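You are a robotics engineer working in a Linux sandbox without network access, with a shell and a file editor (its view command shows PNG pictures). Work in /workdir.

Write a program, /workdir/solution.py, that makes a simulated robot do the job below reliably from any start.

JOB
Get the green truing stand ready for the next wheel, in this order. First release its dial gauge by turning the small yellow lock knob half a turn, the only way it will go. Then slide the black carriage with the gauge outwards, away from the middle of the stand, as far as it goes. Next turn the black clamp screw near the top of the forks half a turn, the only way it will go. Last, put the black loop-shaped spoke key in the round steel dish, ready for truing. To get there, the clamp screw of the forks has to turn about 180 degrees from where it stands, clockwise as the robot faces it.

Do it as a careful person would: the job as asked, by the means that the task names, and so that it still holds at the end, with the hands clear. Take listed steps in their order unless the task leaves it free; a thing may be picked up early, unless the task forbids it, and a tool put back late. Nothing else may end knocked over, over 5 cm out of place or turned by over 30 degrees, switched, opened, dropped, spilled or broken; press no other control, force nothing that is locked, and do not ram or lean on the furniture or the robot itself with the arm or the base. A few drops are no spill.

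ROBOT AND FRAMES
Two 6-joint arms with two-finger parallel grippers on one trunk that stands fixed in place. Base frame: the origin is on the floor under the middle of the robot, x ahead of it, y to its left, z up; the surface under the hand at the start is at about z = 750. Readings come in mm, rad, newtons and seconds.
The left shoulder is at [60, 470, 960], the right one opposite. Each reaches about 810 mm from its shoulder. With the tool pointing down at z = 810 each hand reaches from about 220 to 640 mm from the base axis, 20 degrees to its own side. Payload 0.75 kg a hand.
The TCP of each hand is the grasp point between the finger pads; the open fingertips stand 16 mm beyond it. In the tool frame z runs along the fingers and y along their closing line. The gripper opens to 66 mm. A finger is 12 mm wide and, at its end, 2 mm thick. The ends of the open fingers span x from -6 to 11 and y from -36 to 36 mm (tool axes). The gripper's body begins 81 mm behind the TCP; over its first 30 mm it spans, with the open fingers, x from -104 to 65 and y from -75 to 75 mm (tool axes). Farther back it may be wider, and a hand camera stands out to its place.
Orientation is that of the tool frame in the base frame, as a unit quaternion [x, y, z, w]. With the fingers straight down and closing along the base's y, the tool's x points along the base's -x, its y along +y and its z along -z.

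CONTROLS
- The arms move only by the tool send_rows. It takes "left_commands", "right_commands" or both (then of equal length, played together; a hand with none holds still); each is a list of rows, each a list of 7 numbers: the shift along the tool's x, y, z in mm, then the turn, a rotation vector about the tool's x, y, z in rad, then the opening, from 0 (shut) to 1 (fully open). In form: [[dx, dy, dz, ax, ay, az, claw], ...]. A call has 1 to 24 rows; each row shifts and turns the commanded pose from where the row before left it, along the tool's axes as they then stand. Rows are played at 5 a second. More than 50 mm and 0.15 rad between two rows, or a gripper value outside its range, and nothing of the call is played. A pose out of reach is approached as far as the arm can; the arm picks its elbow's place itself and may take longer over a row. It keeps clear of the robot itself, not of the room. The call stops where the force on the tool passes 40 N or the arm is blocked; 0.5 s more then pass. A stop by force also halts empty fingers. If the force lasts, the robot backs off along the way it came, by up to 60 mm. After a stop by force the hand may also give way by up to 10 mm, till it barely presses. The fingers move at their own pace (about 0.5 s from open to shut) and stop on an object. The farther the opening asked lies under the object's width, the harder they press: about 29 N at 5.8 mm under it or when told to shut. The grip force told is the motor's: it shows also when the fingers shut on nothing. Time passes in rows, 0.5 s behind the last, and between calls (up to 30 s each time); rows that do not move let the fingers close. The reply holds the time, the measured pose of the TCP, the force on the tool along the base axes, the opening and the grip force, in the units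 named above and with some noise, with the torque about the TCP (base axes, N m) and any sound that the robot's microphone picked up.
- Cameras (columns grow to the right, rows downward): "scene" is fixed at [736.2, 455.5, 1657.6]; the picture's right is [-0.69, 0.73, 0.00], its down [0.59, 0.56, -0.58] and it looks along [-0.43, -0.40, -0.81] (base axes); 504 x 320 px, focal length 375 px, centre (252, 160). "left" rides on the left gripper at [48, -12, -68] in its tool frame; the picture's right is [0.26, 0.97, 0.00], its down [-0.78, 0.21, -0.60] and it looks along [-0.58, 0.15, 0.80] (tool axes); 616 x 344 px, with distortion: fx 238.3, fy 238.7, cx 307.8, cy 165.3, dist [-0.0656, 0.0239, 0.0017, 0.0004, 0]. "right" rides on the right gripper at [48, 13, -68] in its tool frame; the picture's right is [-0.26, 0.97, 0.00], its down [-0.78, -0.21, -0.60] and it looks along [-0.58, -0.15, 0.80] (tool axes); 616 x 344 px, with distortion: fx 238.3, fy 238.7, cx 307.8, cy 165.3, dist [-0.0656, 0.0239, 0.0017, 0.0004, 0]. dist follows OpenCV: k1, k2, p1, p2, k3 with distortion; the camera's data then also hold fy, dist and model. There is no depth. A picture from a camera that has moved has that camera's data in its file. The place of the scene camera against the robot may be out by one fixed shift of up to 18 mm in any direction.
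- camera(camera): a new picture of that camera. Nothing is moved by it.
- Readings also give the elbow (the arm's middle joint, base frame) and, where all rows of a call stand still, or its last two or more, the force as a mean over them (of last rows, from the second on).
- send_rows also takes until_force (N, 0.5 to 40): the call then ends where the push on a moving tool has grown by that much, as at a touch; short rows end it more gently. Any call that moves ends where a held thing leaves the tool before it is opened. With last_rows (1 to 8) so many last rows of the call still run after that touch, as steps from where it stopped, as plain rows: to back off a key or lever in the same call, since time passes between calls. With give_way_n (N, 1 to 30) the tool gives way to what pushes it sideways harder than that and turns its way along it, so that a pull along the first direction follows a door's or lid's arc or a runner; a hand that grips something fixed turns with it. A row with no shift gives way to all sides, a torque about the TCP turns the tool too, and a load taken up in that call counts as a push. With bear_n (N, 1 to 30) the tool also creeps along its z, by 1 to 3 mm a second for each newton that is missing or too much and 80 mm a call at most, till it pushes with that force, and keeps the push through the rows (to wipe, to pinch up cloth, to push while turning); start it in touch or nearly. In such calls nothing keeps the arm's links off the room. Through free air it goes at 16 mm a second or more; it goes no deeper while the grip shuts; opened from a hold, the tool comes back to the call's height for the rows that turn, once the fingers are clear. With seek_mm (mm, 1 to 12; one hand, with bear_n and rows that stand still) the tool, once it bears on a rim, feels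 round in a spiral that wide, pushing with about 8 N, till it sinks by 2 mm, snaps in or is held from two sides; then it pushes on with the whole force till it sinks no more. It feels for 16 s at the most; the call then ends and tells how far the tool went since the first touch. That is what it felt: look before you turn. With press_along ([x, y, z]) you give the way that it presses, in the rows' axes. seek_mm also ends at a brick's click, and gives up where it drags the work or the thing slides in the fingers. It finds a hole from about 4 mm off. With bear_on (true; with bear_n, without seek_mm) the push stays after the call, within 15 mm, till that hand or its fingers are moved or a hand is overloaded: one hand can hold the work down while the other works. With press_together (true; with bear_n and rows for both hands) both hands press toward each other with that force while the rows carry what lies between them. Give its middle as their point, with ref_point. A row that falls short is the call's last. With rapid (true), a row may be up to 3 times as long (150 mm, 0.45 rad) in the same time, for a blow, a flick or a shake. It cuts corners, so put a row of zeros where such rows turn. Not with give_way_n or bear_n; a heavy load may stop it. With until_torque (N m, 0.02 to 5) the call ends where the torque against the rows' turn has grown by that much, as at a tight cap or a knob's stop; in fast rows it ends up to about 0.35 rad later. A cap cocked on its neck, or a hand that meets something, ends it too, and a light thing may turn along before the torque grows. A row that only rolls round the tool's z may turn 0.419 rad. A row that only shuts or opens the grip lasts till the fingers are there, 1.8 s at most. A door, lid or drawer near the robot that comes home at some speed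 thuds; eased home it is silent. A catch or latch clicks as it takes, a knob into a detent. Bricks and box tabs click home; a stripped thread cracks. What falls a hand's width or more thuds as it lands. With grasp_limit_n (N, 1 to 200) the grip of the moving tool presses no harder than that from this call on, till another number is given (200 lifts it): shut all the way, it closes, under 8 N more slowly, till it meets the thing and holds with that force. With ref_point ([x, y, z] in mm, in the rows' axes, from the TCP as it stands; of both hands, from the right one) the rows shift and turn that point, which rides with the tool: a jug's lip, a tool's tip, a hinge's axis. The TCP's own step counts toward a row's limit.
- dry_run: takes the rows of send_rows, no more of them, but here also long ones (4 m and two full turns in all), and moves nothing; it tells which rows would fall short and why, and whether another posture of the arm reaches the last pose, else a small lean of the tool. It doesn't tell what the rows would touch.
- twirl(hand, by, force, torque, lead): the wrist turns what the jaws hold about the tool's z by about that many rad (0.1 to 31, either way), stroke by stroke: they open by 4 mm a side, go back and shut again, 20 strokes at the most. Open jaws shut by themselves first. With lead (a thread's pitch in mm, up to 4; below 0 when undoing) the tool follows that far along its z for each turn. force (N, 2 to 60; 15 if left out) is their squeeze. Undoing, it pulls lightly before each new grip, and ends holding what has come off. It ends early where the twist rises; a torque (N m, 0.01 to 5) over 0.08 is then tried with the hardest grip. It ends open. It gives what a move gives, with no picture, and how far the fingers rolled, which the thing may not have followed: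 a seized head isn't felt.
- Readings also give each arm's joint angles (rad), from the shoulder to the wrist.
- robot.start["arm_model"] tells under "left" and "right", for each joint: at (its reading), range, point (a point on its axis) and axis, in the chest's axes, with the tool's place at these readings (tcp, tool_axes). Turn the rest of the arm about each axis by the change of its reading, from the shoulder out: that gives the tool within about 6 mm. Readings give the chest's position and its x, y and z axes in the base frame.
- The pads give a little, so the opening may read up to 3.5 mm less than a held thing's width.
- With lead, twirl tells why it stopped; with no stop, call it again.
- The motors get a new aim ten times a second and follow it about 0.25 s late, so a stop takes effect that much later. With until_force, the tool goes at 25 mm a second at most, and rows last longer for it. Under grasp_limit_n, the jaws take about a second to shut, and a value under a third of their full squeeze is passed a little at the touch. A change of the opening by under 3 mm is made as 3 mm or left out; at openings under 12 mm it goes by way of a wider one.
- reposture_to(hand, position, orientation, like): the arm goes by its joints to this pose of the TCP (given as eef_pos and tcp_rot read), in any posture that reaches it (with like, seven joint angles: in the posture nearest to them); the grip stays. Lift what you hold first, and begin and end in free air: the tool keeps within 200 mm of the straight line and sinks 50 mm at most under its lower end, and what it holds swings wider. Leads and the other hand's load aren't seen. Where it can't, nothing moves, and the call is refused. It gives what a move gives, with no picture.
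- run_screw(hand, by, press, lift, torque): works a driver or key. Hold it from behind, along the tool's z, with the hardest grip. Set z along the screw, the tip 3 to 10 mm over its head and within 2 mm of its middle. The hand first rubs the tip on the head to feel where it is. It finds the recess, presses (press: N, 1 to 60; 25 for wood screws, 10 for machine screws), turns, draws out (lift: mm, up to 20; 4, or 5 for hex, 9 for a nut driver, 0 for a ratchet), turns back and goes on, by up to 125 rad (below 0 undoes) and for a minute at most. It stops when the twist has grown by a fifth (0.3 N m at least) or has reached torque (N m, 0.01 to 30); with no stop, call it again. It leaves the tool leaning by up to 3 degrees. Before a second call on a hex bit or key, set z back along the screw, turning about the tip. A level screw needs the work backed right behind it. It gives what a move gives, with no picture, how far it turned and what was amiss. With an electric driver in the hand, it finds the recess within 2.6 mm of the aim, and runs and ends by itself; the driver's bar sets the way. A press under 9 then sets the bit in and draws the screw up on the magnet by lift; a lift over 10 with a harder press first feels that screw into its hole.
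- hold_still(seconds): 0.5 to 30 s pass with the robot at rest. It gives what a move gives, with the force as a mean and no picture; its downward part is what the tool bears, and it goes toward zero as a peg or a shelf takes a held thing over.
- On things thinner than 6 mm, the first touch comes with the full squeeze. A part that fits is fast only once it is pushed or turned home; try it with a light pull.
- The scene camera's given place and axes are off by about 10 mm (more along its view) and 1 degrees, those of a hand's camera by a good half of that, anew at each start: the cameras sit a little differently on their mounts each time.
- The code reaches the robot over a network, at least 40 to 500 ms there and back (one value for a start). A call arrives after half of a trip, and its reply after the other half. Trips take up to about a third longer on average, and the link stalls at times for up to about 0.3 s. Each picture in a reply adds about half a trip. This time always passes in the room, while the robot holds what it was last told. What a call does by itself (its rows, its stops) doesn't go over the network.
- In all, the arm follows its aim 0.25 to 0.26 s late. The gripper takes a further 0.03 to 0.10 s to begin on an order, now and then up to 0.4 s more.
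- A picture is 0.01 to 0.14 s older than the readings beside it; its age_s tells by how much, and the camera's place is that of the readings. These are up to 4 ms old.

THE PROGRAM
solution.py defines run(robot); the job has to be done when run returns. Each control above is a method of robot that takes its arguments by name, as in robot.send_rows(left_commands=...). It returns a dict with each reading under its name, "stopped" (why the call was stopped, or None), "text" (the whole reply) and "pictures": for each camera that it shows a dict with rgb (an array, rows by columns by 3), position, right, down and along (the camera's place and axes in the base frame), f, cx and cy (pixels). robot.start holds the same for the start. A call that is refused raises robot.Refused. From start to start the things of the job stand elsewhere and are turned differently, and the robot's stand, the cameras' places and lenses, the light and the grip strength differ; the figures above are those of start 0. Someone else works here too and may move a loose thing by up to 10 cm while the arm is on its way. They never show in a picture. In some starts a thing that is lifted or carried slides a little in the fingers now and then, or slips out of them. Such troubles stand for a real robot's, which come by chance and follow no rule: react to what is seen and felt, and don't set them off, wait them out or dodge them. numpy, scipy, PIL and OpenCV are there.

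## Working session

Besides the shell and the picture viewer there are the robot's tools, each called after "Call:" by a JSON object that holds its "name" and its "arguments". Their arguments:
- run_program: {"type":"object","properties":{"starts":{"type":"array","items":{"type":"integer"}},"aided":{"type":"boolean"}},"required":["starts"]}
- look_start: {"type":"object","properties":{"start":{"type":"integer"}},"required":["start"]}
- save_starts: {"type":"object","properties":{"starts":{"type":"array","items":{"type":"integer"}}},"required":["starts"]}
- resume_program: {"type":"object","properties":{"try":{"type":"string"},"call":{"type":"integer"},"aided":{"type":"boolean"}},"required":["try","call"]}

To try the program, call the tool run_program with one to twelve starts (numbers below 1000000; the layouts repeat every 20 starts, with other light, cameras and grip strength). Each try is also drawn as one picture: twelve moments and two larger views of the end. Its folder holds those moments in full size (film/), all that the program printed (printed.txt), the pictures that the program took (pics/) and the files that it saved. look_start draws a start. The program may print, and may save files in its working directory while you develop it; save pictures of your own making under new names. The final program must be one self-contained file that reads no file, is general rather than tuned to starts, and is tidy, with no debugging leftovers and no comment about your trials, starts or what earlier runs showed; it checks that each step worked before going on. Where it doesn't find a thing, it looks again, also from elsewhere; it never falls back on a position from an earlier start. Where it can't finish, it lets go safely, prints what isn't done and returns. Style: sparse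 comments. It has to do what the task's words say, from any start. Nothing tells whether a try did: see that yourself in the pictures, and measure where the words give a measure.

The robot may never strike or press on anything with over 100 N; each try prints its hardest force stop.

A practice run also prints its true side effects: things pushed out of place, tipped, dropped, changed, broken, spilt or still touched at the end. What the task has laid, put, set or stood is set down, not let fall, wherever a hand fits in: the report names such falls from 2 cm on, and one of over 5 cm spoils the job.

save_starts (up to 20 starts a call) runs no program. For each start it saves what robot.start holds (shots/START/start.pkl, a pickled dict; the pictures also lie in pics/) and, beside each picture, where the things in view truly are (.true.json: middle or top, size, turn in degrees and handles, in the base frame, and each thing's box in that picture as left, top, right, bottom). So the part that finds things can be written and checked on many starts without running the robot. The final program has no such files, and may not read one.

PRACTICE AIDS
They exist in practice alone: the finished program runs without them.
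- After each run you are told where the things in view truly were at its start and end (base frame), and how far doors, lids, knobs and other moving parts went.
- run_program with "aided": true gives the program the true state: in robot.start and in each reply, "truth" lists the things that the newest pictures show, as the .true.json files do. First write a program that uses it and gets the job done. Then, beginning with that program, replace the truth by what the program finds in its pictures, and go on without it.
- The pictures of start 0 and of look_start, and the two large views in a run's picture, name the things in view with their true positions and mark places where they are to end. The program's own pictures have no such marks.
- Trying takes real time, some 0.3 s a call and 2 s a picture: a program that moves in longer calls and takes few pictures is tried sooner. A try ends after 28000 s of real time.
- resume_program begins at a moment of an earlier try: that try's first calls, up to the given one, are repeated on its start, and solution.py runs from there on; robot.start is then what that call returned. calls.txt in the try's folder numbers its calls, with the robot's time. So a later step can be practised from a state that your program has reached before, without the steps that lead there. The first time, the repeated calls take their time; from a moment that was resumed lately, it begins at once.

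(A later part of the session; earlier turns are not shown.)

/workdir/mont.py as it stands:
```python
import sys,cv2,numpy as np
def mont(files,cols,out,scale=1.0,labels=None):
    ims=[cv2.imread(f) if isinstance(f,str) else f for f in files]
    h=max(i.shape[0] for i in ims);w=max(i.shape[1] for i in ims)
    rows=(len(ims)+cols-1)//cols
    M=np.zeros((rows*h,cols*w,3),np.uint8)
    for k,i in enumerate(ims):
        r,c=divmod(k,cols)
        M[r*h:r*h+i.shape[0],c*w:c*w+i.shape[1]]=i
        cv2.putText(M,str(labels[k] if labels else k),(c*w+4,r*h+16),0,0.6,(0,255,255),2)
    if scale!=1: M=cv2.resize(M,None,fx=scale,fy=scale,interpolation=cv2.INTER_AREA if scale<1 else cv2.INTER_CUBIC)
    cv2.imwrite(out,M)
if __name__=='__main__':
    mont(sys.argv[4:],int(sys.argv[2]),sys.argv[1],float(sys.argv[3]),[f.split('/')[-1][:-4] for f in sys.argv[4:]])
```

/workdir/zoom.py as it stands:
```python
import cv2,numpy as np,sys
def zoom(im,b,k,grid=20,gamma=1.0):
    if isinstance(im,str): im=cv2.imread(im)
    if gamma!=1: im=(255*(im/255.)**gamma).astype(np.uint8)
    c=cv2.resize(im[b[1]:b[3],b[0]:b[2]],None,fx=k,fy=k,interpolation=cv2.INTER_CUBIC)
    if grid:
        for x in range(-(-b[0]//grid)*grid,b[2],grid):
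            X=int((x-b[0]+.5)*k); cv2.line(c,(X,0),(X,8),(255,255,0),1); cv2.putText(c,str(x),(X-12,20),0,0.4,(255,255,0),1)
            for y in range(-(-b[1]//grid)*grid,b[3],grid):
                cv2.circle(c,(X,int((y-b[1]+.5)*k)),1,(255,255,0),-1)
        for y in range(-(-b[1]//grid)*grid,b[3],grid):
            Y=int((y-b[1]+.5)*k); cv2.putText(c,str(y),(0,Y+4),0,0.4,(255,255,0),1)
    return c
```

```bash
cd /workdir && cat runs/017_start312/log.txt | cut -c1-170 | head -120; grep -h "down" runs/017_start{115,105,211,422}/log.txt | cut -c1-100 | head -70
```

```text
left mount 0.38 [ 52.  -13.  -68.4] [ 44.9 -13.6 -65.6]
right mount 0.40 [ 51.2  13.1 -69.4] [ 46.2  12.1 -67.3]
stand [ 499.5 -163.2  750. ] [ 508.7 -167.6  750. ] [ 0.1 -0.8]
  parked [-0.9 -0.9  3. ] [-0.  0.  0.  0.  0. -0.  0.] 4.9
== put the spoke key in the dish
  look at [591. 188. 750.]
    spot Dish 0.94 0.63 [591.7 170.4 750. ] -0 [0.9 0.9 1.7] [ 0.9 -0.9  0. ]
    in dish [(0.42, 90), (0.36, 77), (0.27, 78), (0.23, 80)]
  look at [378. 136. 750.]
    spot Key 0.76 0.56 [371.  128.5 750. ] 90 [1.  1.  2.6] [ 0.9 -1.   0. ]
pick (array([-6. , 18.3,  0. ]), 3.141592653589793, 20) -41.83847381105761
    spot Key 0.71 0.35 [373.  122.4 750. ] -45 [1.  1.  2.6] [ 0.9 -1.   0. ]
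  parked [-1.   1.5  1.8] [ 0.  0.  0. -0.  0. -0. -0.] 30.3
  look at [591.7 170.4 750. ]
    spot Dish 0.94 0.62 [591.3 171.1 750. ] 0 [1.1 1.3 2.9] [ 1.2 -1.1  0. ]
    in dish [(0.47, 90), (0.36, 76), (0.26, 85), (0.25, 66)]
  look at [352.5 148.8 750. ]
    spot Key 0.79 0.50 [371.7 130.8 750. ] 83 [1.2 1.3 2.2] [ 1.2 -1.1  0. ]
pick (array([-6. , 18.3,  0. ]), 3.141592653589793, 20) -49.438654913811625
    spot Key 0.67 0.34 [366.5 122.1 750. ] -129 [1.2 1.3 2.2] [ 1.2 -1.1  0. ]
  parked [-1.5  2.   7.8] [ 0.  0.  0.  0.  0. -0. -0.] 57.2
  look at [591.3 171.1 750. ]
    spot Dish 0.95 0.65 [591.  171.7 750. ] 0 [1.1 1.4 2.8] [ 1.4 -1.  -0. ]
    in dish [(0.43, 83), (0.35, 76), (0.26, 79), (0.25, 77)]
  look at [356.1 154.9 750. ]
    spot Key 0.79 0.52 [371.8 131.1 750. ] 90 [1.2 1.5 2.6] [ 1.4 -1.1  0. ]
pick (array([-6. , 18.3,  0. ]), 3.141592653589793, 20) -42.26026648911506
    spot Key 0.71 0.54 [371.6 130.4 750. ] 87 [1.2 1.6 2.1] [ 1.6 -1.2 -0. ]
    spot Key 0.71 0.35 [374.1 124.  750. ] -46 [1.2 1.6 2.1] [ 1.6 -1.2 -0. ]
  parked [-2.7  3.4  7.2] [ 0.  0.  0. -0.  0. -0.  0.] 91.4
  look at [591.  171.7 750. ]
    spot Dish 0.94 0.63 [590.7 170.5 750. ] 0 [0.8 1.  3.6] [ 1.  -0.8  0. ]
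    in dish [(0.42, 90), (0.38, 76), (0.26, 78), (0.25, 87)]
  look at [353.1 141.3 750. ]
    spot Key 0.77 0.48 [370.7 129.7 750. ] 84 [0.9 1.  3.1] [ 1.  -0.9  0. ]
pick (array([-6. , 18.3,  0. ]), 3.141592653589793, 20) -48.807649812368226
    spot Key 0.70 0.58 [370.  129.8 750. ] 90 [0.9 1.2 2.1] [ 1.2 -0.9 -0. ]
    spot Key 0.74 0.31 [373.5 123.4 750. ] -46 [0.9 1.2 2.1] [ 1.2 -0.9 -0. ]
  parked [-3.  3.  7.] [ 0.  0.  0. -0.  0. -0. -0.] 125.9
  look at [590.7 170.5 750. ]
    spot Dish 0.94 0.68 [591.2 173.5 750. ] 0 [1.2 2.  2.9] [ 2.  -1.1 -0. ]
    in dish [(0.44, 90), (0.36, 76), (0.25, 80), (0.23, 75)]
  look at [350.4 142.6 750. ]
    spot Key 0.79 0.49 [371.1 133.6 750. ] 83 [1.3 2.  2.4] [ 2.  -1.2  0. ]
pick (array([-6. , 18.3,  0. ]), 3.141592653589793, 20) -49.343561398057965
    spot Key 0.68 0.33 [366.8 124.5 750. ] -128 [1.3 2.  2.4] [ 2.  -1.2  0. ]
  parked [-2.9  1.3  6.9] [-0.  0.  0. -0.  0.  0. -0.] 152.7
  look at [591.2 173.5 750. ]
    spot Dish 0.94 0.64 [590.7 172.  750. ] -0 [0.8 1.4 3. ] [ 1.4 -0.8  0. ]
    in dish [(0.45, 90), (0.35, 76), (0.25, 76), (0.22, 64)]
  look at [355.8 156.2 750. ]
    spot Key 0.78 0.51 [371.2 131.5 750. ] 83 [1.  1.4 2.1] [ 1.4 -0.9  0. ]
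pick (array([-6. , 18.3,  0. ]), 3.141592653589793, 20) -49.209637133550224
    spot Key 0.70 0.40 [366.6 121.7 750. ] -135 [1.  1.4 2.1] [ 1.4 -0.9  0. ]
  parked [-2.9  1.4  7.8] [-0.  0.  0.  0.  0. -0. -0.] 180.4
  look at [590.7 172.  750. ]
    spot Dish 0.94 0.65 [590.9 171.4 750. ] -0 [0.9 1.3 3.7] [ 1.3 -0.8 -0. ]
    in dish [(0.47, 90), (0.37, 76), (0.27, 78), (0.23, 80)]
  look at [354.2 155.2 750. ]
    spot Key 0.78 0.48 [371.6 130.9 750. ] 83 [1.  1.3 2.8] [ 1.2 -0.9  0. ]
pick (array([-6. , 18.3,  0. ]), 3.141592653589793, 20) -49.345009977338876
    spot Key 0.68 0.42 [366.3 121.4 750. ] -135 [1.  1.2 3.1] [ 1.2 -0.9  0. ]
  parked [-2.6  3.   7.3] [ 0.  0.  0. -0.  0. -0. -0.] 208.1
  look at [590.9 171.4 750. ]
    spot Dish 0.94 0.62 [591.2 170.5 750. ] 0 [0.9 1.  3.5] [ 1.  -0.9  0. ]
    in dish [(0.46, 90), (0.36, 76), (0.27, 78), (0.24, 74)]
  look at [355.8 155.3 750. ]
    spot Key 0.77 0.53 [371.4 129.4 750. ] 90 [1.  1.1 3.4] [ 1. -1.  0.]
pick (array([-6. , 18.3,  0. ]), 3.141592653589793, 20) -42.33185867442011
    spot Key 0.70 0.34 [367.4 120.3 750. ] -130 [1.  1.1 3.4] [ 1. -1.  0.]
  parked [-2.9  1.9  7.3] [ 0.  0.  0. -0. -0.  0.  0.] 234.6
SETBACK Traceback (most recent call last):
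  File "solution.py", line 1376, in run
    step(hand, stand)
    ~~~~^^^^^^^^^^^^^
  File "solution.py", line 1340, in put_key_in_dish
    raise Failed("the spoke key would not stay in the fingers")
<run_path>.Failed: the spoke key would not stay in the fingers

  parked [-1.4  1.   6.7] [ 0.  0.  0. -0. -0.  0. -0.] 237.7
== put the spoke key in the dish
  look at [591. 188. 750.]
    spot Dish 0.92 0.64 [591.5 170.4 750. ] -0 [0.9 0.8 3.2] [ 0.8 -0.9  0. ]
    in dish [(0.46, 90), (0.35, 77), (0.24, 85), (0.23, 65)]
  look at [378. 136. 750.]
    spot Key 0.79 0.53 [371.3 128.3 750. ] 90 [1.  0.8 3. ] [ 0.8 -0.9  0. ]
pick (array([-6. , 18.3,  0. ]), 3.141592653589793, 20) -42.430797539446736
    spot Key 0.74 0.56 [370.8 129.4 750. ] 90 [1.1 1.  2.4] [ 1.  -1.1 -0. ]
    spot Key 0.75 0.52 [372.  130.1 750. ] 89 [1.3 1.2 2.4] [ 1.3 -1.3 -0. ]
left STOP stopped in row 2 (left hand): the force on the tool passed its limit at 40 N (the readings are from after the stop); the commanded pose is now the measured one 
  down [ 0.3 -0.2  8.5] lag [ 0 -1 -6] F [ 3 -1  5] 6 w 23.5
  down [-0.1  0.7  7.3] lag [ 0 -1 -7] F [-4  6  7] 10 w 23.6
  parked [ 0.2 -0.5  1.4] [-0.  0.  0.  0.  0.  0. -0.] 280.6
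  look at [591.5 170.4 750. ]
    spot Dish 0.94 0.60 [590.9 170.  750. ] -0 [0.9 0.8 3.2] [ 0.7 -0.9  0. ]
    in dish [(0.44, 90), (0.36, 76), (0.28, 77), (0.26, 81)]
  look at [353.5 127.5 750. ]
    spot Key 0.79 0.53 [369.7 127.6 750. ] 90 [1.  0.8 3.3] [ 0.8 -1.   0. ]
pick (array([-6. , 18.3,  0. ]), 3.141592653589793, 20) -41.78817500816474
    spot Key 0.71 0.57 [370.3 128.1 750. ] 91 [1.1 1.  2. ] [ 1. -1. -0.]
    spot Key 0.72 0.52 [371.5 128.9 750. ] 89 [1.3 1.1 2.3] [ 1.1 -1.3  0. ]
  down [-0.2 -0.5  7.3] lag [-1  0 -2] F [ 6 -4 12] 14 w 23.3
  down [-0.3 -0.6  7. ] lag [-2  2 -7] F [ 4  1 20] 20 w 23.0
  parked [-1.8  2.7  7.8] [ 0.  0.  0.  0.  0. -0. -0.] 324.7
  look at [590.9 170.  750. ]
    spot Dish 0.94 0.63 [591.1 171.4 750. ] 0 [1.  1.2 3.1] [ 1.2 -1.  -0. ]
    in dish [(0.46, 90), (0.37, 76), (0.26, 81), (0.26, 78)]
  look at [352.5 125.5 750. ]
    spot Key 0.78 0.55 [368.  126.5 750. ] 90 [1.1 1.3 3. ] [ 1.2 -1.1  0. ]
pick (array([-6. , 18.3,  0. ]), 3.141592653589793, 20) -41.61205356922459
    spot Key 0.71 0.59 [368.7 126.  750. ] 91 [1.1 1.5 1.6] [ 1.5 -1.1 -0. ]
    spot Key 0.74 0.53 [369.5 127.1 750. ] 89 [1.3 1.5 2.1] [ 1.5 -1.3  0. ]
  down [2.2 0.7 7.2] lag [ 1 -4 -2] F [-9 11 15] 21 w 23.1
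  down [2.3 0.7 7.1] lag [-2 -5 -4] F [-11  17  20] 29 w 23.0
  parked [-0.8  1.5  7.7] [ 0.  0.  0.  0.  0. -0.  0.] 369.2
  look at [591.1 171.4 750. ]
    spot Dish 0.94 0.65 [590.8 172.4 750. ] 0 [1.1 1.6 2.7] [ 1.6 -1.  -0. ]
    in dish [(0.45, 90), (0.36, 76), (0.25, 66), (0.24, 80)]
  look at [353.3 124.9 750. ]
    spot Key 0.79 0.54 [367.2 124.2 750. ] 90 [1.2 1.7 2.6] [ 1.6 -1.1  0. ]
  down [ 2.1 -3.9  8.4] lag [-4  3 -4] F [ 3 -4  4] 6 w 23.8
  down [0.3 0.5 5.1] lag [-3  3 -3] F [ 1 -5  2] 6 w 23.8
  down [ 2.  -0.3  3.9] lag [-3  0 -4] F [-7 12  4] 14 w 23.8
  down [ 1.5 -1.4  3.5] lag [-5  3 -6] F [2 0 6] 6 w 23.8
  down [ 0.7 -0.5  1.6] lag [-5  4 -7] F [1 0 5] 5 w 23.8
  down [-0.3 -0.4  0. ] lag [-4  5 -8] F [ 1 -3  6] 7 w 23.8
  down [-0.3  0.  -1.7] lag [-1  0 -6] F [-8 13  9] 18 w 24.4
  down [-0.  -0.2 -1.7] lag [-1  3 -9] F [-7 10 14] 18 w 24.6
  down [ 0.7 -0.4 -1.6] lag [ -1   4 -12] F [-5  4 23] 23 w 25.2
  down [-0.7 -0.1  4.6] lag [-1  1 -5] F [-1  1  4] 4 w 4.8
  down [ 0.3 -0.4  1.6] lag [ 0  1 -4] F [-23   7   4] 25 w 4.8
  down [ 1.5 -1.9  1. ] lag [-1  2 -4] F [18 -4  8] 20 w 4.8
  down [ 1.6 -2.   1. ] lag [-3  4 -7] F [11 -4  8] 14 w 4.8
  down [ 0.3 -0.4  6. ] lag [-2  2 -3] F [ 3 -5  2] 6 w 24.2
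  down [ 0.4 -0.1  5.3] lag [-2  0 -4] F [-4 13  3] 14 w 24.2
  down [-0.6 -0.6  2.3] lag [-1  0 -4] F [-5 11  4] 13 w 24.2
  down [ 0.2 -1.1  0.7] lag [ 0  0 -5] F [-5  8  6] 11 w 24.2
  down [ 1.3  0.4 -2.3] lag [-3  3 -6] F [ 2 -2  5] 6 w 24.2
  down [ 1.5  0.4 -2.4] lag [-4  2 -9] F [ 0  1 12] 12 w 24.0
  down [ 1.6  0.2 -2.4] lag [ -5   2 -11] F [ 0  3 16] 16 w 23.5
  down [-0.2  0.4  4.4] lag [-2  2 -2] F [ 4 -2  4] 6 w 4.6
  down [ 0.3 -0.7  1.5] lag [ 1  1 -2] F [-12   8   6] 16 w 4.6
  down [ 1.6 -2.7 -0.1] lag [-2  4 -3] F [ 4 -3  5] 7 w 4.6
  down [ 0.3 -0.7 -0.8] lag [-4  5 -8] F [-10   5   7] 13 w 4.6
  down [ 0.3 -0.7 -0.9] lag [ -4   6 -10] F [ 3 -1 12] 12 w 4.6
  down [ 1.9 -2.   7. ] lag [-1  3 -3] F [ 4 -6  3] 7 w 24.3
  down [-1.2  2.3  4. ] lag [-2  3 -6] F [-2  4  4] 6 w 24.3
  down [-1.8  0.2  0.7] lag [ 1 -1 -3] F [-8 10  5] 14 w 24.3
  down [-1.  -1.1 -0.3] lag [ 2  1 -4] F [-7  9  5] 12 w 24.3
  down [-0.2 -0.5 -2.3] lag [ 2  1 -5] F [-9 12  6] 16 w 24.3
  down [ 2.4 -2.5 -2. ] lag [ 0  4 -4] F [ 5 -8  7] 12 w 24.3
  down [ 1.3 -1.2 -2.1] lag [-4  7 -9] F [ 2 -2  4] 5 w 24.2
  down [-0.7  0.4  6. ] lag [ 1  3 -3] F [ 6 -4  3] 8 w 4.6
  down [-0.5  2.5  0.7] lag [ 1  2 -3] F [-8  6  4] 11 w 4.6
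  down [ 1.1 -1.8 -0.4] lag [-2  2 -8] F [2 0 5] 6 w 4.6
  down [ 1.1 -1.8 -0.5] lag [-3  3 -8] F [0 0 7] 7 w 4.6
  down [ 1.1 -1.8 -0.6] lag [-4  4 -8] F [ 17 -11   8] 22 w 4.6
  down [1.  0.6 5.6] lag [-4  4 -6] F [ 3 -2  8] 8 w 24.1
  down [-0.2 -0.5  3.3] lag [-4  5 -6] F [ 2 -4  7] 8 w 24.1
  down [0.5 0.5 0.6] lag [-4  5 -6] F [ 2 -2  8] 8 w 24.1
  down [ 0.3  0.2 -1.1] lag [-5  5 -6] F [ 1 -3  8] 8 w 24.1
  down [ 0.3  0.6 -3.9] lag [-5  4 -6] F [2 0 7] 8 w 24.1
  down [-0.9 -0.3 -6.4] lag [-4  4 -6] F [ 2 -3  6] 7 w 24.1
  down [-0.8 -0.1 -7. ] lag [ 0  2 -6] F [-11  10  14] 20 w 23.5
  down [-0.5 -0.3 -7. ] lag [ 0  2 -9] F [-14  11  21] 28 w 23.0
  down [0.4 0.3 5. ] lag [-2  2 -3] F [ 7 -2  4] 8 w 4.7
  down [-1.   1.   0.6] lag [-2  1 -4] F [-6  3  3] 8 w 4.7
  down [-1.9  1.3 -2.3] lag [-1  0 -5] F [-9  4  7] 12 w 4.7
  down [ 0.5 -0.3 -5. ] lag [-1  1 -5] F [-3  1  7] 7 w 4.7
  down [ 1.5 -0.8 -5.6] lag [-3  2 -7] F [ 4  0 11] 11 w 4.7
  down [ 1.4 -0.7 -5.6] lag [ -6   1 -10] F [-3  3  9] 10 w 4.7
```

```bash
cd /workdir && cat src/job.py src/devlog.py t32.py
```

```text
FINGERTIP = np.array([7.8, 0.0, TIP_Z])


def sight(hand, stand, without=(), wide=False):
    """Corrects the tool's pose by the stand in a new picture, which is returned in the stand's frame."""
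    for attempt in range(4):
        if attempt >= 2:
            hand.back_out(20)
        view = hand.look()
        t, R = stand.to_own(view.t, view.R)
        guess = view, stand.solids(without), R, t, stand.to_own(*hand.pose)[0]
        fit = PoseFit(*guess, 3.5, 12.0).solve(200, 8, 3) if wide else PoseFit(*guess, 1.0, 3.0).solve(60, 4)
        view.R, view.t, score = fit
        log('    sight %.2f' % score, 'W' * wide, end=' ')  # DEV
        if score > (0.5 if wide else 0.42):
            hand.correct(*stand.to_base(view.t, view.R))
            log(hand.shift, np.degrees(rotvec(hand.twist)))  # DEV
            return view
        keep('lost', view)  # DEV
        wide = True
    raise Failed("the stand was lost from view")


def read_turn(hand, stand, part, shape, expected):
    """The turn of a flat grip in degrees; it looks the same every half turn, so the nearest value counts."""
    view = sight(hand, stand, (part,))
    turn, score = best_setting(view, shape, np.radians(np.arange(0, 180, 6)))
    keep(part, view)  # DEV
    if score < 0.15:
        raise Failed(f"the {part} could not be made out")
    turn = np.degrees(turn)
    turn += 180 * np.round((expected - turn) / 180)
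    setattr(stand, part, np.radians(turn))
    log('  %s %.1f (%.2f) true' % (part, turn, score), np.array(true()))  # DEV
    return turn


def close_in(hand, stand, point, place, R, stops):
    """Brings a point of the tool along the fingers to a place on the stand, looking at each stop."""
    for out in stops:
        hand.settle(point, *stand.to_base(place - out * R[:, 2], R), tol=1.5)
        sight(hand, stand)
    target, R = stand.to_base(place, R)
    for _ in range(2):
        if hand.settle(point, target, R):
            log('  in', hand.place_of(point) - target, *state(hand))  # DEV
            return True
        log('  NOT in', hand.place_of(point) - target, *state(hand))  # DEV
        hand.steer(point, target - 16 * R[:, 2], R)
    return False


def lean(rise, roll=0.0):
    """The tool on the knob's side, camera underneath, raised and then rolled about the knob's axis (degrees)."""
    rise = np.radians(rise)
    return rot(Y * np.radians(roll)) @ frame([0, -np.cos(rise), -np.sin(rise)], X)


def before_knob(stand, out, *angles):
    R = lean(*angles)
    return stand.to_base(KNOB - stand.slide * X - out * R[:, 2], R)


def approach_knob(hand, stand, rise):
    hand.move(stand.to_base(KNOB + [0, 130, 230], lean(rise)), before_knob(stand, 130, rise), width=33, rest=2)
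    sight(hand, stand, ("knob",), wide=True)
    hand.move(before_knob(stand, 70, rise), rest=2)


def read_knob(hand, stand, expected):
    return read_turn(hand, stand, "knob", lambda a: [paddle(a, stand.slide).across(Y)], expected)


def knob_stroke(hand, stand, rise, first, last, depth, opening):
    """Pinches the knob and rolls the hand about its axis. Returns the knob's turn in degrees."""
    log('stroke %d %.0f %.0f' % (rise, first, last))  # DEV
    point = FINGERTIP - lean(rise).T @ [0, 0.08 * rise - 0.9, -depth]
    turn, R = np.degrees(stand.knob), lean(rise, first)
    hand.move(before_knob(stand, 48, rise, first), width=opening, rest=1)
    if close_in(hand, stand, point, KNOB + (0.5 - stand.slide) * X, R, (24, 9)):
        hand.grip(0)
        log('  shut', *state(hand))  # DEV
        for roll in np.linspace(first, last, int(np.ceil((last - first) / 6)) + 1)[1:]:
            if hand.width < 3 or hand.strained() or hand.moment @ stand.axes[:, 1] < -1.0:
                break
            here = stand.to_own(hand.place_of(point), R)[0]
            # Leaning on the carriage's inner stop keeps it from sliding before its turn.
            here[0] = KNOB[0] + 2.0
            if hand.steer(point, *stand.to_base(here, lean(rise, roll)), held=True):
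                break
            log('  roll %.1f' % np.degrees(np.arctan2(-hand.pose[1][2, 1], hand.pose[1][0, 1])), *state(hand))  # DEV
        hand.relax()
        hand.grip(opening + 2)
    turn = read_knob(hand, stand, min(turn + 20, 130) if turn > 60 else turn + 45)
    hand.back_out(45)
    return turn


def release_knob(hand, stand):
    """Turns the knob anticlockwise to its stop in short strokes; it lies too low for the hand to roll far.

    Strokes from above take it past upright, strokes from the robot's side lay it over, and a last one
    from above brings it home."""
    top = 21
    rise = next((r for r in (58, 54) if hand.stretch(*before_knob(stand, 0, r, top)) < EASY_STRETCH), 51)
    approach_knob(hand, stand, rise)
    turn = read_knob(hand, stand, min(np.degrees(stand.knob), 130))
    arc = [(rise, 5), (76, -10), (76, -35), (76, -55)]
    sideways = upright = False
    for _ in range(18):
        before = turn
        if sideways != ((98 if upright else 106) < turn < 154):
            sideways = not sideways
            path = arc if sideways else arc[::-1]
            hand.move(*[before_knob(stand, 75, *angles) for angles in path], rest=2)
            sight(hand, stand, wide=True)
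        upright = not sideways and 25 <= turn < 154
        if sideways:
            first = np.clip(turn - 172, -63, -58)
            turn = knob_stroke(hand, stand, 76, first, first + 13 if turn < 113 else -34, 5.5, 29)
        elif upright:
            turn = knob_stroke(hand, stand, rise, np.clip(turn - 65, -20, top - 5), top, 12, 29)
        elif turn < 25:
            turn = knob_stroke(hand, stand, rise, -20, top, 8, 32)
        else:
            turn = knob_stroke(hand, stand, rise, np.clip(turn - 180, -20, -6), max(160 - turn, 0) + 4, 7, 32)
        if turn > 177 or min(before, turn) > 171:
            return
    raise Failed("the lock knob would not turn to its stop")


def read_slide(hand, stand):
    def shape(slide):
        return [s.across(X) for s in carriage(slide) + [paddle(stand.knob, slide)]]

    view = sight(hand, stand, ("knob", "carriage"))
    stand.slide, score = best_setting(view, shape, np.arange(-2, TRAVEL + 4, 2.0), 0.15)
    keep('slide', view)  # DEV
    log('  slide %.1f (%.2f) true' % (stand.slide, score), np.array(true()))  # DEV
    if score < 0.2:
        raise Failed("the carriage could not be made out")
    return stand.slide


def pull_carriage(hand, stand, R):
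    begin = here = stand.to_own(hand.place_of(FINGERTIP), R)[0]
    to_go, stalled = TRAVEL - stand.slide, 0
    for _ in range(26):
        gone = begin[0] - here[0]
        if hand.steer(FINGERTIP, *stand.to_base(begin - X * np.clip(to_go - 3, gone + 1.5, gone + 7), R)):
            break
        before, here = here, stand.to_own(hand.place_of(FINGERTIP), R)[0]
        log('  pull', here - begin, *state(hand))  # DEV
        stalled = stalled + 1 if before[0] - here[0] < 0.4 else 0
        if stalled >= (2 if gone > to_go - 3 else 4):
            break
    stand.slide += begin[0] - here[0]


def slide_carriage(hand, stand):
    """Pinches the carriage's foot and draws it along the rail until it stops."""
    R = lean(52)
    approach_knob(hand, stand, 52)
    read_slide(hand, stand)
    for _ in range(4):
        place = np.array([KNOB[0] - stand.slide, 98.0, 25.0])
        hand.move(stand.to_base(place - 60 * R[:, 2], R), width=46)
        if close_in(hand, stand, FINGERTIP, place, R, (35, 15)):
            hand.grip(20)
            log('  shut', *state(hand))  # DEV
            if hand.width > 26:
                pull_carriage(hand, stand, R)
            hand.relax()
            hand.grip(46)
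        hand.back_out(45)
        if read_slide(hand, stand) > TRAVEL - 1.5:
            return
    raise Failed("the carriage did not reach its outer stop")


def facing_screw(roll):
    return rot(X * np.radians(roll)) @ frame(X, -Y)


def read_screw(hand, stand, expected):
    return read_turn(hand, stand, "screw", lambda a: [wing(a).across(X)], expected)


def turn_screw(hand, stand):
    """Pinches the wing of the clamp screw and rolls it half a turn clockwise."""
    point = np.array([2.0, 0.0, 9.0])
    route = [(WING + [-130, -30, 90], frame([1, 0, -1], Y))]
    route += [(WING - 90 * X, facing_screw(roll)) for roll in (180, 120, 60, 0)]
    hand.move(*[stand.to_base(*pose) for pose in route], width=24, rest=2)
    sight(hand, stand, ("screw",), wide=True)
    hand.settle(point, *stand.to_base(WING - 45 * X, facing_screw(0)), tol=2)
    turn = read_screw(hand, stand, np.degrees(stand.screw))
    if stand.screw_goal is None:
        stand.screw_goal = turn + 180
    goal = stand.screw_goal
    roll = 0
    for _ in range(5):
        if abs(turn - goal) < 8:
            return
        hand.move(*[stand.to_base(WING - 50 * X, facing_screw(r)) for r in ((roll + turn) / 2, turn)], width=24)
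        roll = turn
        if close_in(hand, stand, point, WING, facing_screw(turn), (24,)):
            hand.grip(0)
            log('  shut', *state(hand))  # DEV
            for aim in np.linspace(turn, goal, int(abs(goal - turn) / 13) + 2)[1:]:
                if not 3 < hand.width < 12:
                    break
                if hand.steer(point, hand.place_of(point), stand.axes @ facing_screw(aim), held=True):
                    break
                roll = aim
                stand.screw = np.radians(roll)
                log('  roll %.1f' % np.degrees(np.arctan2(-hand.pose[1][2, 1], -hand.pose[1][1, 1])), *state(hand))  # DEV
            hand.relax()
            hand.grip(24)
        hand.back_out(40)
        turn = read_screw(hand, stand, roll)
    if abs(turn - goal) >= 8:
        raise Failed("the clamp screw would not make its half turn")
import pickle, traceback
FIRST = 0
LAST = 4
RESUMED = False
DEBUG = False
TRUTH = {}
VIEWS = []
np.set_printoptions(precision=1, suppress=True, linewidth=220)


def log(*a, end='\n'):
    with open('log.txt', 'a') as f:
        print(*a, file=f, end=end)


def true():
    t = lambda n: TRUTH.get(n, {}).get('now', np.nan)
    return 180 - t('lock knob of the gauge'), t('gauge carriage'), t('clamp screw of the forks')


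def keep(tag, v, **more):
    VIEWS.append(dict(tag=tag, rgb=v.rgb, R=v.R, t=v.t, f=v.f, c=v.c, dist=v.dist, covered=v.covered, true=true(), truth=dict(TRUTH), **more))
    with open('views.pkl', 'ab') as f:
        pickle.dump(VIEWS.pop(), f)


def state(h):
    return 'lag', np.round(h.aim[0] - h.read[0]).astype(int), 'F', np.round(h.force).astype(int), '%.0f' % np.linalg.norm(h.force), 'w', h.width


def trace(h, rows):
    with open('trace.pkl', 'ab') as f:
        pickle.dump(dict(hand=h.name, aim=h.aim, read=h.read, q=h.joints, t=h.reply['time_s'], F=h.force, w=h.width, rows=rows,
                         band=getattr(h, 'band', DEAD_BAND).copy(), note=h.__dict__.pop('note', None)), f)
from dev import *
g=load('kin','cam','fit','hand','stand','find','arm')
np.set_printoptions(precision=1,suppress=True,linewidth=200)
run,s,a,b=sys.argv[1],sys.argv[2],int(sys.argv[3]),int(sys.argv[4])
st=pickle.load(open(f'shots/{int(s)%20}/start.pkl','rb'))
T=traces(run)
for i,t in list(enumerate(T))[a:b]:
    ch=g['Chain'](st,t['hand']);J=ch.jacobian(t['q']);lag=g['damped_inverse'](J)@g['gap'](t['read'],t['aim'])
    n=t['note'];dq=(t['q']-T[i-1]['q'])[ch.live]
    print(i,t['rows'],t['read'][0].round(),'lag',(1000*lag).round().astype(int),'dq',(1000*dq).round().astype(int),'need',(1000*n['need']).round().astype(int) if n else '','F',t['F'].round().astype(int))
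```

```bash
cd /workdir && cat t29.py && cat src/find.py && cat dev.py | head -80
```

```text
from dev import *
ims=[];lab=[]
for run,idx in eval(sys.argv[1]):
    V=[d for d in views(run) if d['tag']=='spot']
    for i in idx:
        d=V[i];im=d['rgb'][...,::-1].copy();m=d['covered'].astype(np.uint8)
        cv2.drawContours(im,cv2.findContours(m,cv2.RETR_LIST,cv2.CHAIN_APPROX_NONE)[0],-1,(0,255,0),1)
        ims.append(im);lab.append('%s %d h%.0f'%(run[9:],i,d['t'][2]-750))
mont(ims,2,'v/a.png',0.85,lab)
class Plan:
    """A view redrawn as seen from above, on a level plane; rows run along x and columns along y."""

    def __init__(self, view, height, centre, reach, step):
        self.step, self.maps = step, {}
        self.places = self.offsets(reach) + [centre[0], centre[1], BENCH + height]
        uv = view.project(self.places)
        offset = self.places - view.t
        self.seen = view.inside(uv, 1) & (offset @ view.R[:, 2] > 0.5 * np.linalg.norm(offset, axis=-1))
        if view.covered is not None:
            px = np.clip(uv, 0, [view.w - 1, view.h - 1]).astype(int)
            self.seen &= ~view.covered[px[..., 1], px[..., 0]]
        self.rgb = view.sample(uv) + 12

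    def offsets(self, reach):
        a = np.arange(-int(reach / self.step), int(reach / self.step) + 1) * self.step
        return np.stack(np.meshgrid(a, a, [0], indexing="ij"), -1)[:, :, 0]

    def beside(self, values, offset):
        """The values that lie at an offset from each place."""
        M = np.array([[1, 0, -offset[1] / self.step], [0, 1, -offset[0] / self.step]])
        return cv2.warpAffine(values.astype(np.float32), M, values.shape[1::-1])

    def furrow(self, values, reach, n):
        """How clearly each place lies lower than both sides of it along n, up to 1."""
        depth = np.minimum(self.beside(values, reach * n), self.beside(values, -reach * n)) - values
        return np.tanh(np.maximum(depth, -0.05) / 0.15)

    def mean_over(self, values, area):
        return cv2.filter2D(values, -1, area / area.sum(), borderType=cv2.BORDER_CONSTANT)

    def trace(self, marks, yaw=0.0):
        """For each place of a flat shape, the mean of strength(normal) at its marks (strength, point, normal).

        Marks that are out of sight count only a little against it."""
        total = 0
        for strength, point, normal in marks:
            k = int(round((yaw + np.arctan2(normal[1], normal[0])) * 12 / np.pi)) % 24
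            if (strength, k) not in self.maps:
                n = rot(Z * k * np.pi / 12)[:2, 0]
                seen = (self.beside(self.seen, 6 * n) > 0.9) & (self.beside(self.seen, -6 * n) > 0.9)
                self.maps[strength, k] = np.dstack([strength(n) * seen, seen])
            total = total + self.beside(self.maps[strength, k], rot(Z * yaw) @ point)
        return total[..., 0] / (0.65 * total[..., 1] + 0.35 * len(marks))

    def peaks(self, score, apart, count):
        top = (score == ndimage.maximum_filter(score, int(2 * apart / self.step))) & (score > 0.2)
        at = np.argwhere(top)[np.argsort(-score[top])[:count]]
        return [tuple(k) for k in at]


def fit_thing(view, thing, sigma_turn, sigma_shift):
    """Moves a thing to where a view shows it. Returns the camera's pose with the bench level, and the fit."""
    t, R = thing.to_own(view.t, view.R)
    R, t, score = PoseFit(view, thing.solids(), R, t, np.zeros(3), sigma_turn, sigma_shift).solve()
    turn = view.R @ R.T
    yaw = np.arctan2(turn[1, 0] - turn[0, 1], turn[0, 0] + turn[1, 1])
    thing.put(view.t - rot(Z * yaw) @ t, yaw)
    return (*thing.to_base(t, R), score)


def stand_in(view):
    """The stand as one view shows it, or None."""
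    plan = Plan(view, 12, (480, 0), 500, 5.0)
    red, green, blue = np.moveaxis(plan.rgb, -1, 0)
    vote = np.clip((green / red - 0.92) / 0.15, -1, 1) * plan.seen
    guesses = []
    for yaw in np.radians(np.arange(-40, 41, 5)):
        beyond = (np.abs(plan.offsets(260) @ rot(Z * yaw))[..., :2] - PLATE).max(-1)
        fit = plan.mean_over(vote, beyond < 0) - 0.7 * plan.mean_over(vote, np.abs(beyond - 15) < 15)
        guesses.append((fit.max(), yaw, plan.places.reshape(-1, 3)[fit.argmax()]))
    for _, yaw, centre in sorted(guesses, key=lambda g: -g[0])[:6]:
        stand = Stand(centre, yaw)
        if fit_thing(view, stand, 2.5, 10.0)[2] > 0.55:
            return stand
    return None


def loops_in(plan, marks):
    yaws = np.radians(np.arange(0, 360, 7.5))
    fits = np.array([plan.trace(marks, yaw) for yaw in yaws])
    score = fits.max(0)
    return [Key(plan.places[at], yaws[fits[(slice(None), *at)].argmax()], score[at]) for at in plan.peaks(score, 30, 4)]


def wire_marks(strength):
    runs = np.diff(LOOP, axis=0)
    return [(strength, a + share * run, np.cross(run, Z)) for a, run in zip(LOOP, runs) for share in (0.1, 0.5, 0.9)]


def keys_in(view, centre, reach):
    """Dark grey loops of the key's shape on the bench around a centre, the likeliest first."""
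    plan = Plan(view, 4.5, centre, reach + 30, 2.0 if reach > 130 else 1.2)
    red, _, blue = np.moveaxis(np.log(plan.rgb), -1, 0)
    blur = np.clip(3 * np.linalg.norm(view.t - centre) / view.f[0], 6, 10)
    # Shadows keep the bench's red tint; the wire and the bright nose have none.
    wire, nose = partial(plan.furrow, red - 0.45 * blue, blur), partial(plan.furrow, red - blue, 12)
    return loops_in(plan, wire_marks(wire) + [(nose, np.array([x, y, 0]), Y) for x in (21, 25) for y in (-3, 3)])


def shows_key_in(view, dish):
    plan = Plan(view, DISH_FLOOR + 4.5, dish.origin, DISH_RADIUS, 1.5)
    keys = loops_in(plan, wire_marks(partial(plan.furrow, np.log(plan.rgb.mean(-1)), 7)))
    log('    in dish', [(round(float(k.score), 2), int(np.linalg.norm(k.origin - dish.origin))) for k in keys])  # DEV
    return any(key.score > 0.55 and np.linalg.norm(key.origin - dish.origin) < 45 for key in keys)


def dishes_in(view, centre, reach):
    """Round steel-coloured rims of the dish's size around a centre, the likeliest first."""
    plan = Plan(view, DISH_HEIGHT, centre, reach + 90, 3.0)
    warmth = cv2.GaussianBlur(np.log(plan.rgb[..., 0] / plan.rgb[..., 2]), (0, 0), 0.7)

    def rim(n):
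        step = plan.beside(warmth, 7 * n) - plan.beside(warmth, -7 * n)
        return cv2.dilate(np.clip(step / 0.2, -0.3, 1), np.ones((3, 3)))

    normals = [rot(Z * a)[:, 0] for a in np.arange(48) * np.pi / 24]
    score = cv2.GaussianBlur(plan.trace([(rim, DISH_RADIUS * n, n) for n in normals]), (0, 0), 1.0)
    return [Dish(plan.places[at], 0.0, score[at]) for at in plan.peaks(score, 60, 3)]
import sys,json,pickle,glob,os
import numpy as np,cv2
np.set_printoptions(precision=2,suppress=True,linewidth=160)
from mont import mont
from zoom import zoom
def load(*parts):
    g={}
    exec('\n'.join(open(f'/workdir/src/{p}.py').read() for p in parts),g)
    return g
def pic(path):
    path=path[:-4] if path.endswith('.png') else path
    d=json.load(open(path+'.json')); d['rgb']=cv2.imread(path+'.png')[...,::-1].copy(); return d
def overlay(g,v,sol,R,t,k=2,b=None,gamma=.7,im=None):
    ln=g['Outline'](v,sol,R,t,2.0); s=g['support'](v,ln)
    b=(0,0,v.w,v.h) if b is None else b
    if im is None: im=zoom(v.rgb[...,::-1].copy(),b,k,0,gamma)
    for p,q in zip(ln.uv,s): cv2.circle(im,tuple(int(a) for a in np.round((p+.5-b[:2])*k-.5)),1,(0,255,0) if q>.4 else (255,0,255),-1)
    return im
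def adjust(g,items,model,par,free,reaches=(4,3,2,2),prior=3.0,verbose=True):
    """items: dicts with v,R,t (current), R0,t0,st,ss (priors), args. Joint Gauss-Newton on poses and parameters."""
    rot,rotvec=g['rot'],g['rotvec']; p0=dict(par)
    for reach in reaches:
        m=len(free); blocks=[]
        for it in items:
            acc=[]
            for v,args in it.get('views') or [(it['v'],it.get('args',{}))]:
                sol=model(par,**args); ln=g['Outline'](v,sol,it['R'],it['t'])
                d,tr=g['find_edges'](v,ln,reach)
                Jp=np.zeros((len(d),m))
                for k,n in enumerate(free):
                    q=dict(par); q[n]+=.05
                    Jp[:,k]=((v.project(ln.points(model(q,**args))[0],it['R'],it['t'])-ln.uv)*ln.n).sum(1)/.05
                Jx=np.stack([((v.project(ln.P,rot(e[:3]*1e-4)@it['R'],it['t']+e[3:]*1e-4)-ln.uv)*ln.n).sum(1)/1e-4 for e in np.eye(6)],1)
                acc.append((d,tr,Jp,Jx))
            d,tr,Jp,Jx=[np.concatenate(a) for a in zip(*acc)]
            x0=np.r_[rotvec(it['R']@it['R0'].T),it['t']-it['t0']]; W=1/np.r_[[np.radians(it['st'])]*3,[it['ss']]*3]**2
            blocks.append([d,tr,Jp,Jx,x0,W,np.zeros(6)])
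        dp=np.zeros(m); pv=np.array([par[n]-p0[n] for n in free])
        for sc in np.array([2,1,.7,.5])*max(reach/2.5,1):
            A=np.eye(m)/prior**2; b=-pv/prior**2; keep=[]
            for d,tr,Jp,Jx,x0,W,dx in blocks:
                w=.3*tr/(1+((d-Jp@dp-Jx@dx)/sc)**2)**2
                Hxx=np.linalg.inv((Jx.T*w)@Jx+np.diag(W)); Hpx=(Jp.T*w)@Jx; bx=(Jx.T*w)@d-W*x0
                A+=(Jp.T*w)@Jp-Hpx@Hxx@Hpx.T; b+=(Jp.T*w)@d-Hpx@Hxx@bx; keep.append((Hxx,Hpx,bx))
            dp=np.linalg.solve(A,b)
            for B,(Hxx,Hpx,bx) in zip(blocks,keep): B[6]=Hxx@(bx-Hpx.T@dp)
        for k,n in enumerate(free): par[n]+=dp[k]
        for it,B in zip(items,blocks): it['R']=rot(B[6][:3])@it['R']; it['t']=it['t']+B[6][3:]
    sd=np.sqrt(np.diag(np.linalg.inv(A)))
    if verbose: print(' '.join(f'{n}={par[n]:.2f}({s:.2f})' for n,s in zip(free,sd)))
    return par
def view_of(g,d):
    R,f,c=d['R'],d['f'],d['c']
    v=g['View'](dict(rgb=d['rgb'],position=d['t'],right=R[:,0],down=R[:,1],along=R[:,2],f=f[0],fy=f[1],cx=c[0],cy=c[1],dist=d['dist'])); v.covered=d['covered']
    return v
def views(run):
    out=[]
    with open(glob.glob(f'/workdir/runs/{run}*')[0]+'/views.pkl','rb') as f:
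        while True:
            try: d=pickle.load(f)
            except EOFError: return out
            out+=d if isinstance(d,list) else [d]
def traces(run):
    out=[]
    with open(glob.glob(f'/workdir/runs/{run}*')[0]+'/trace.pkl','rb') as f:
        while True:
            try: out.append(pickle.load(f))
            except EOFError: return out
```

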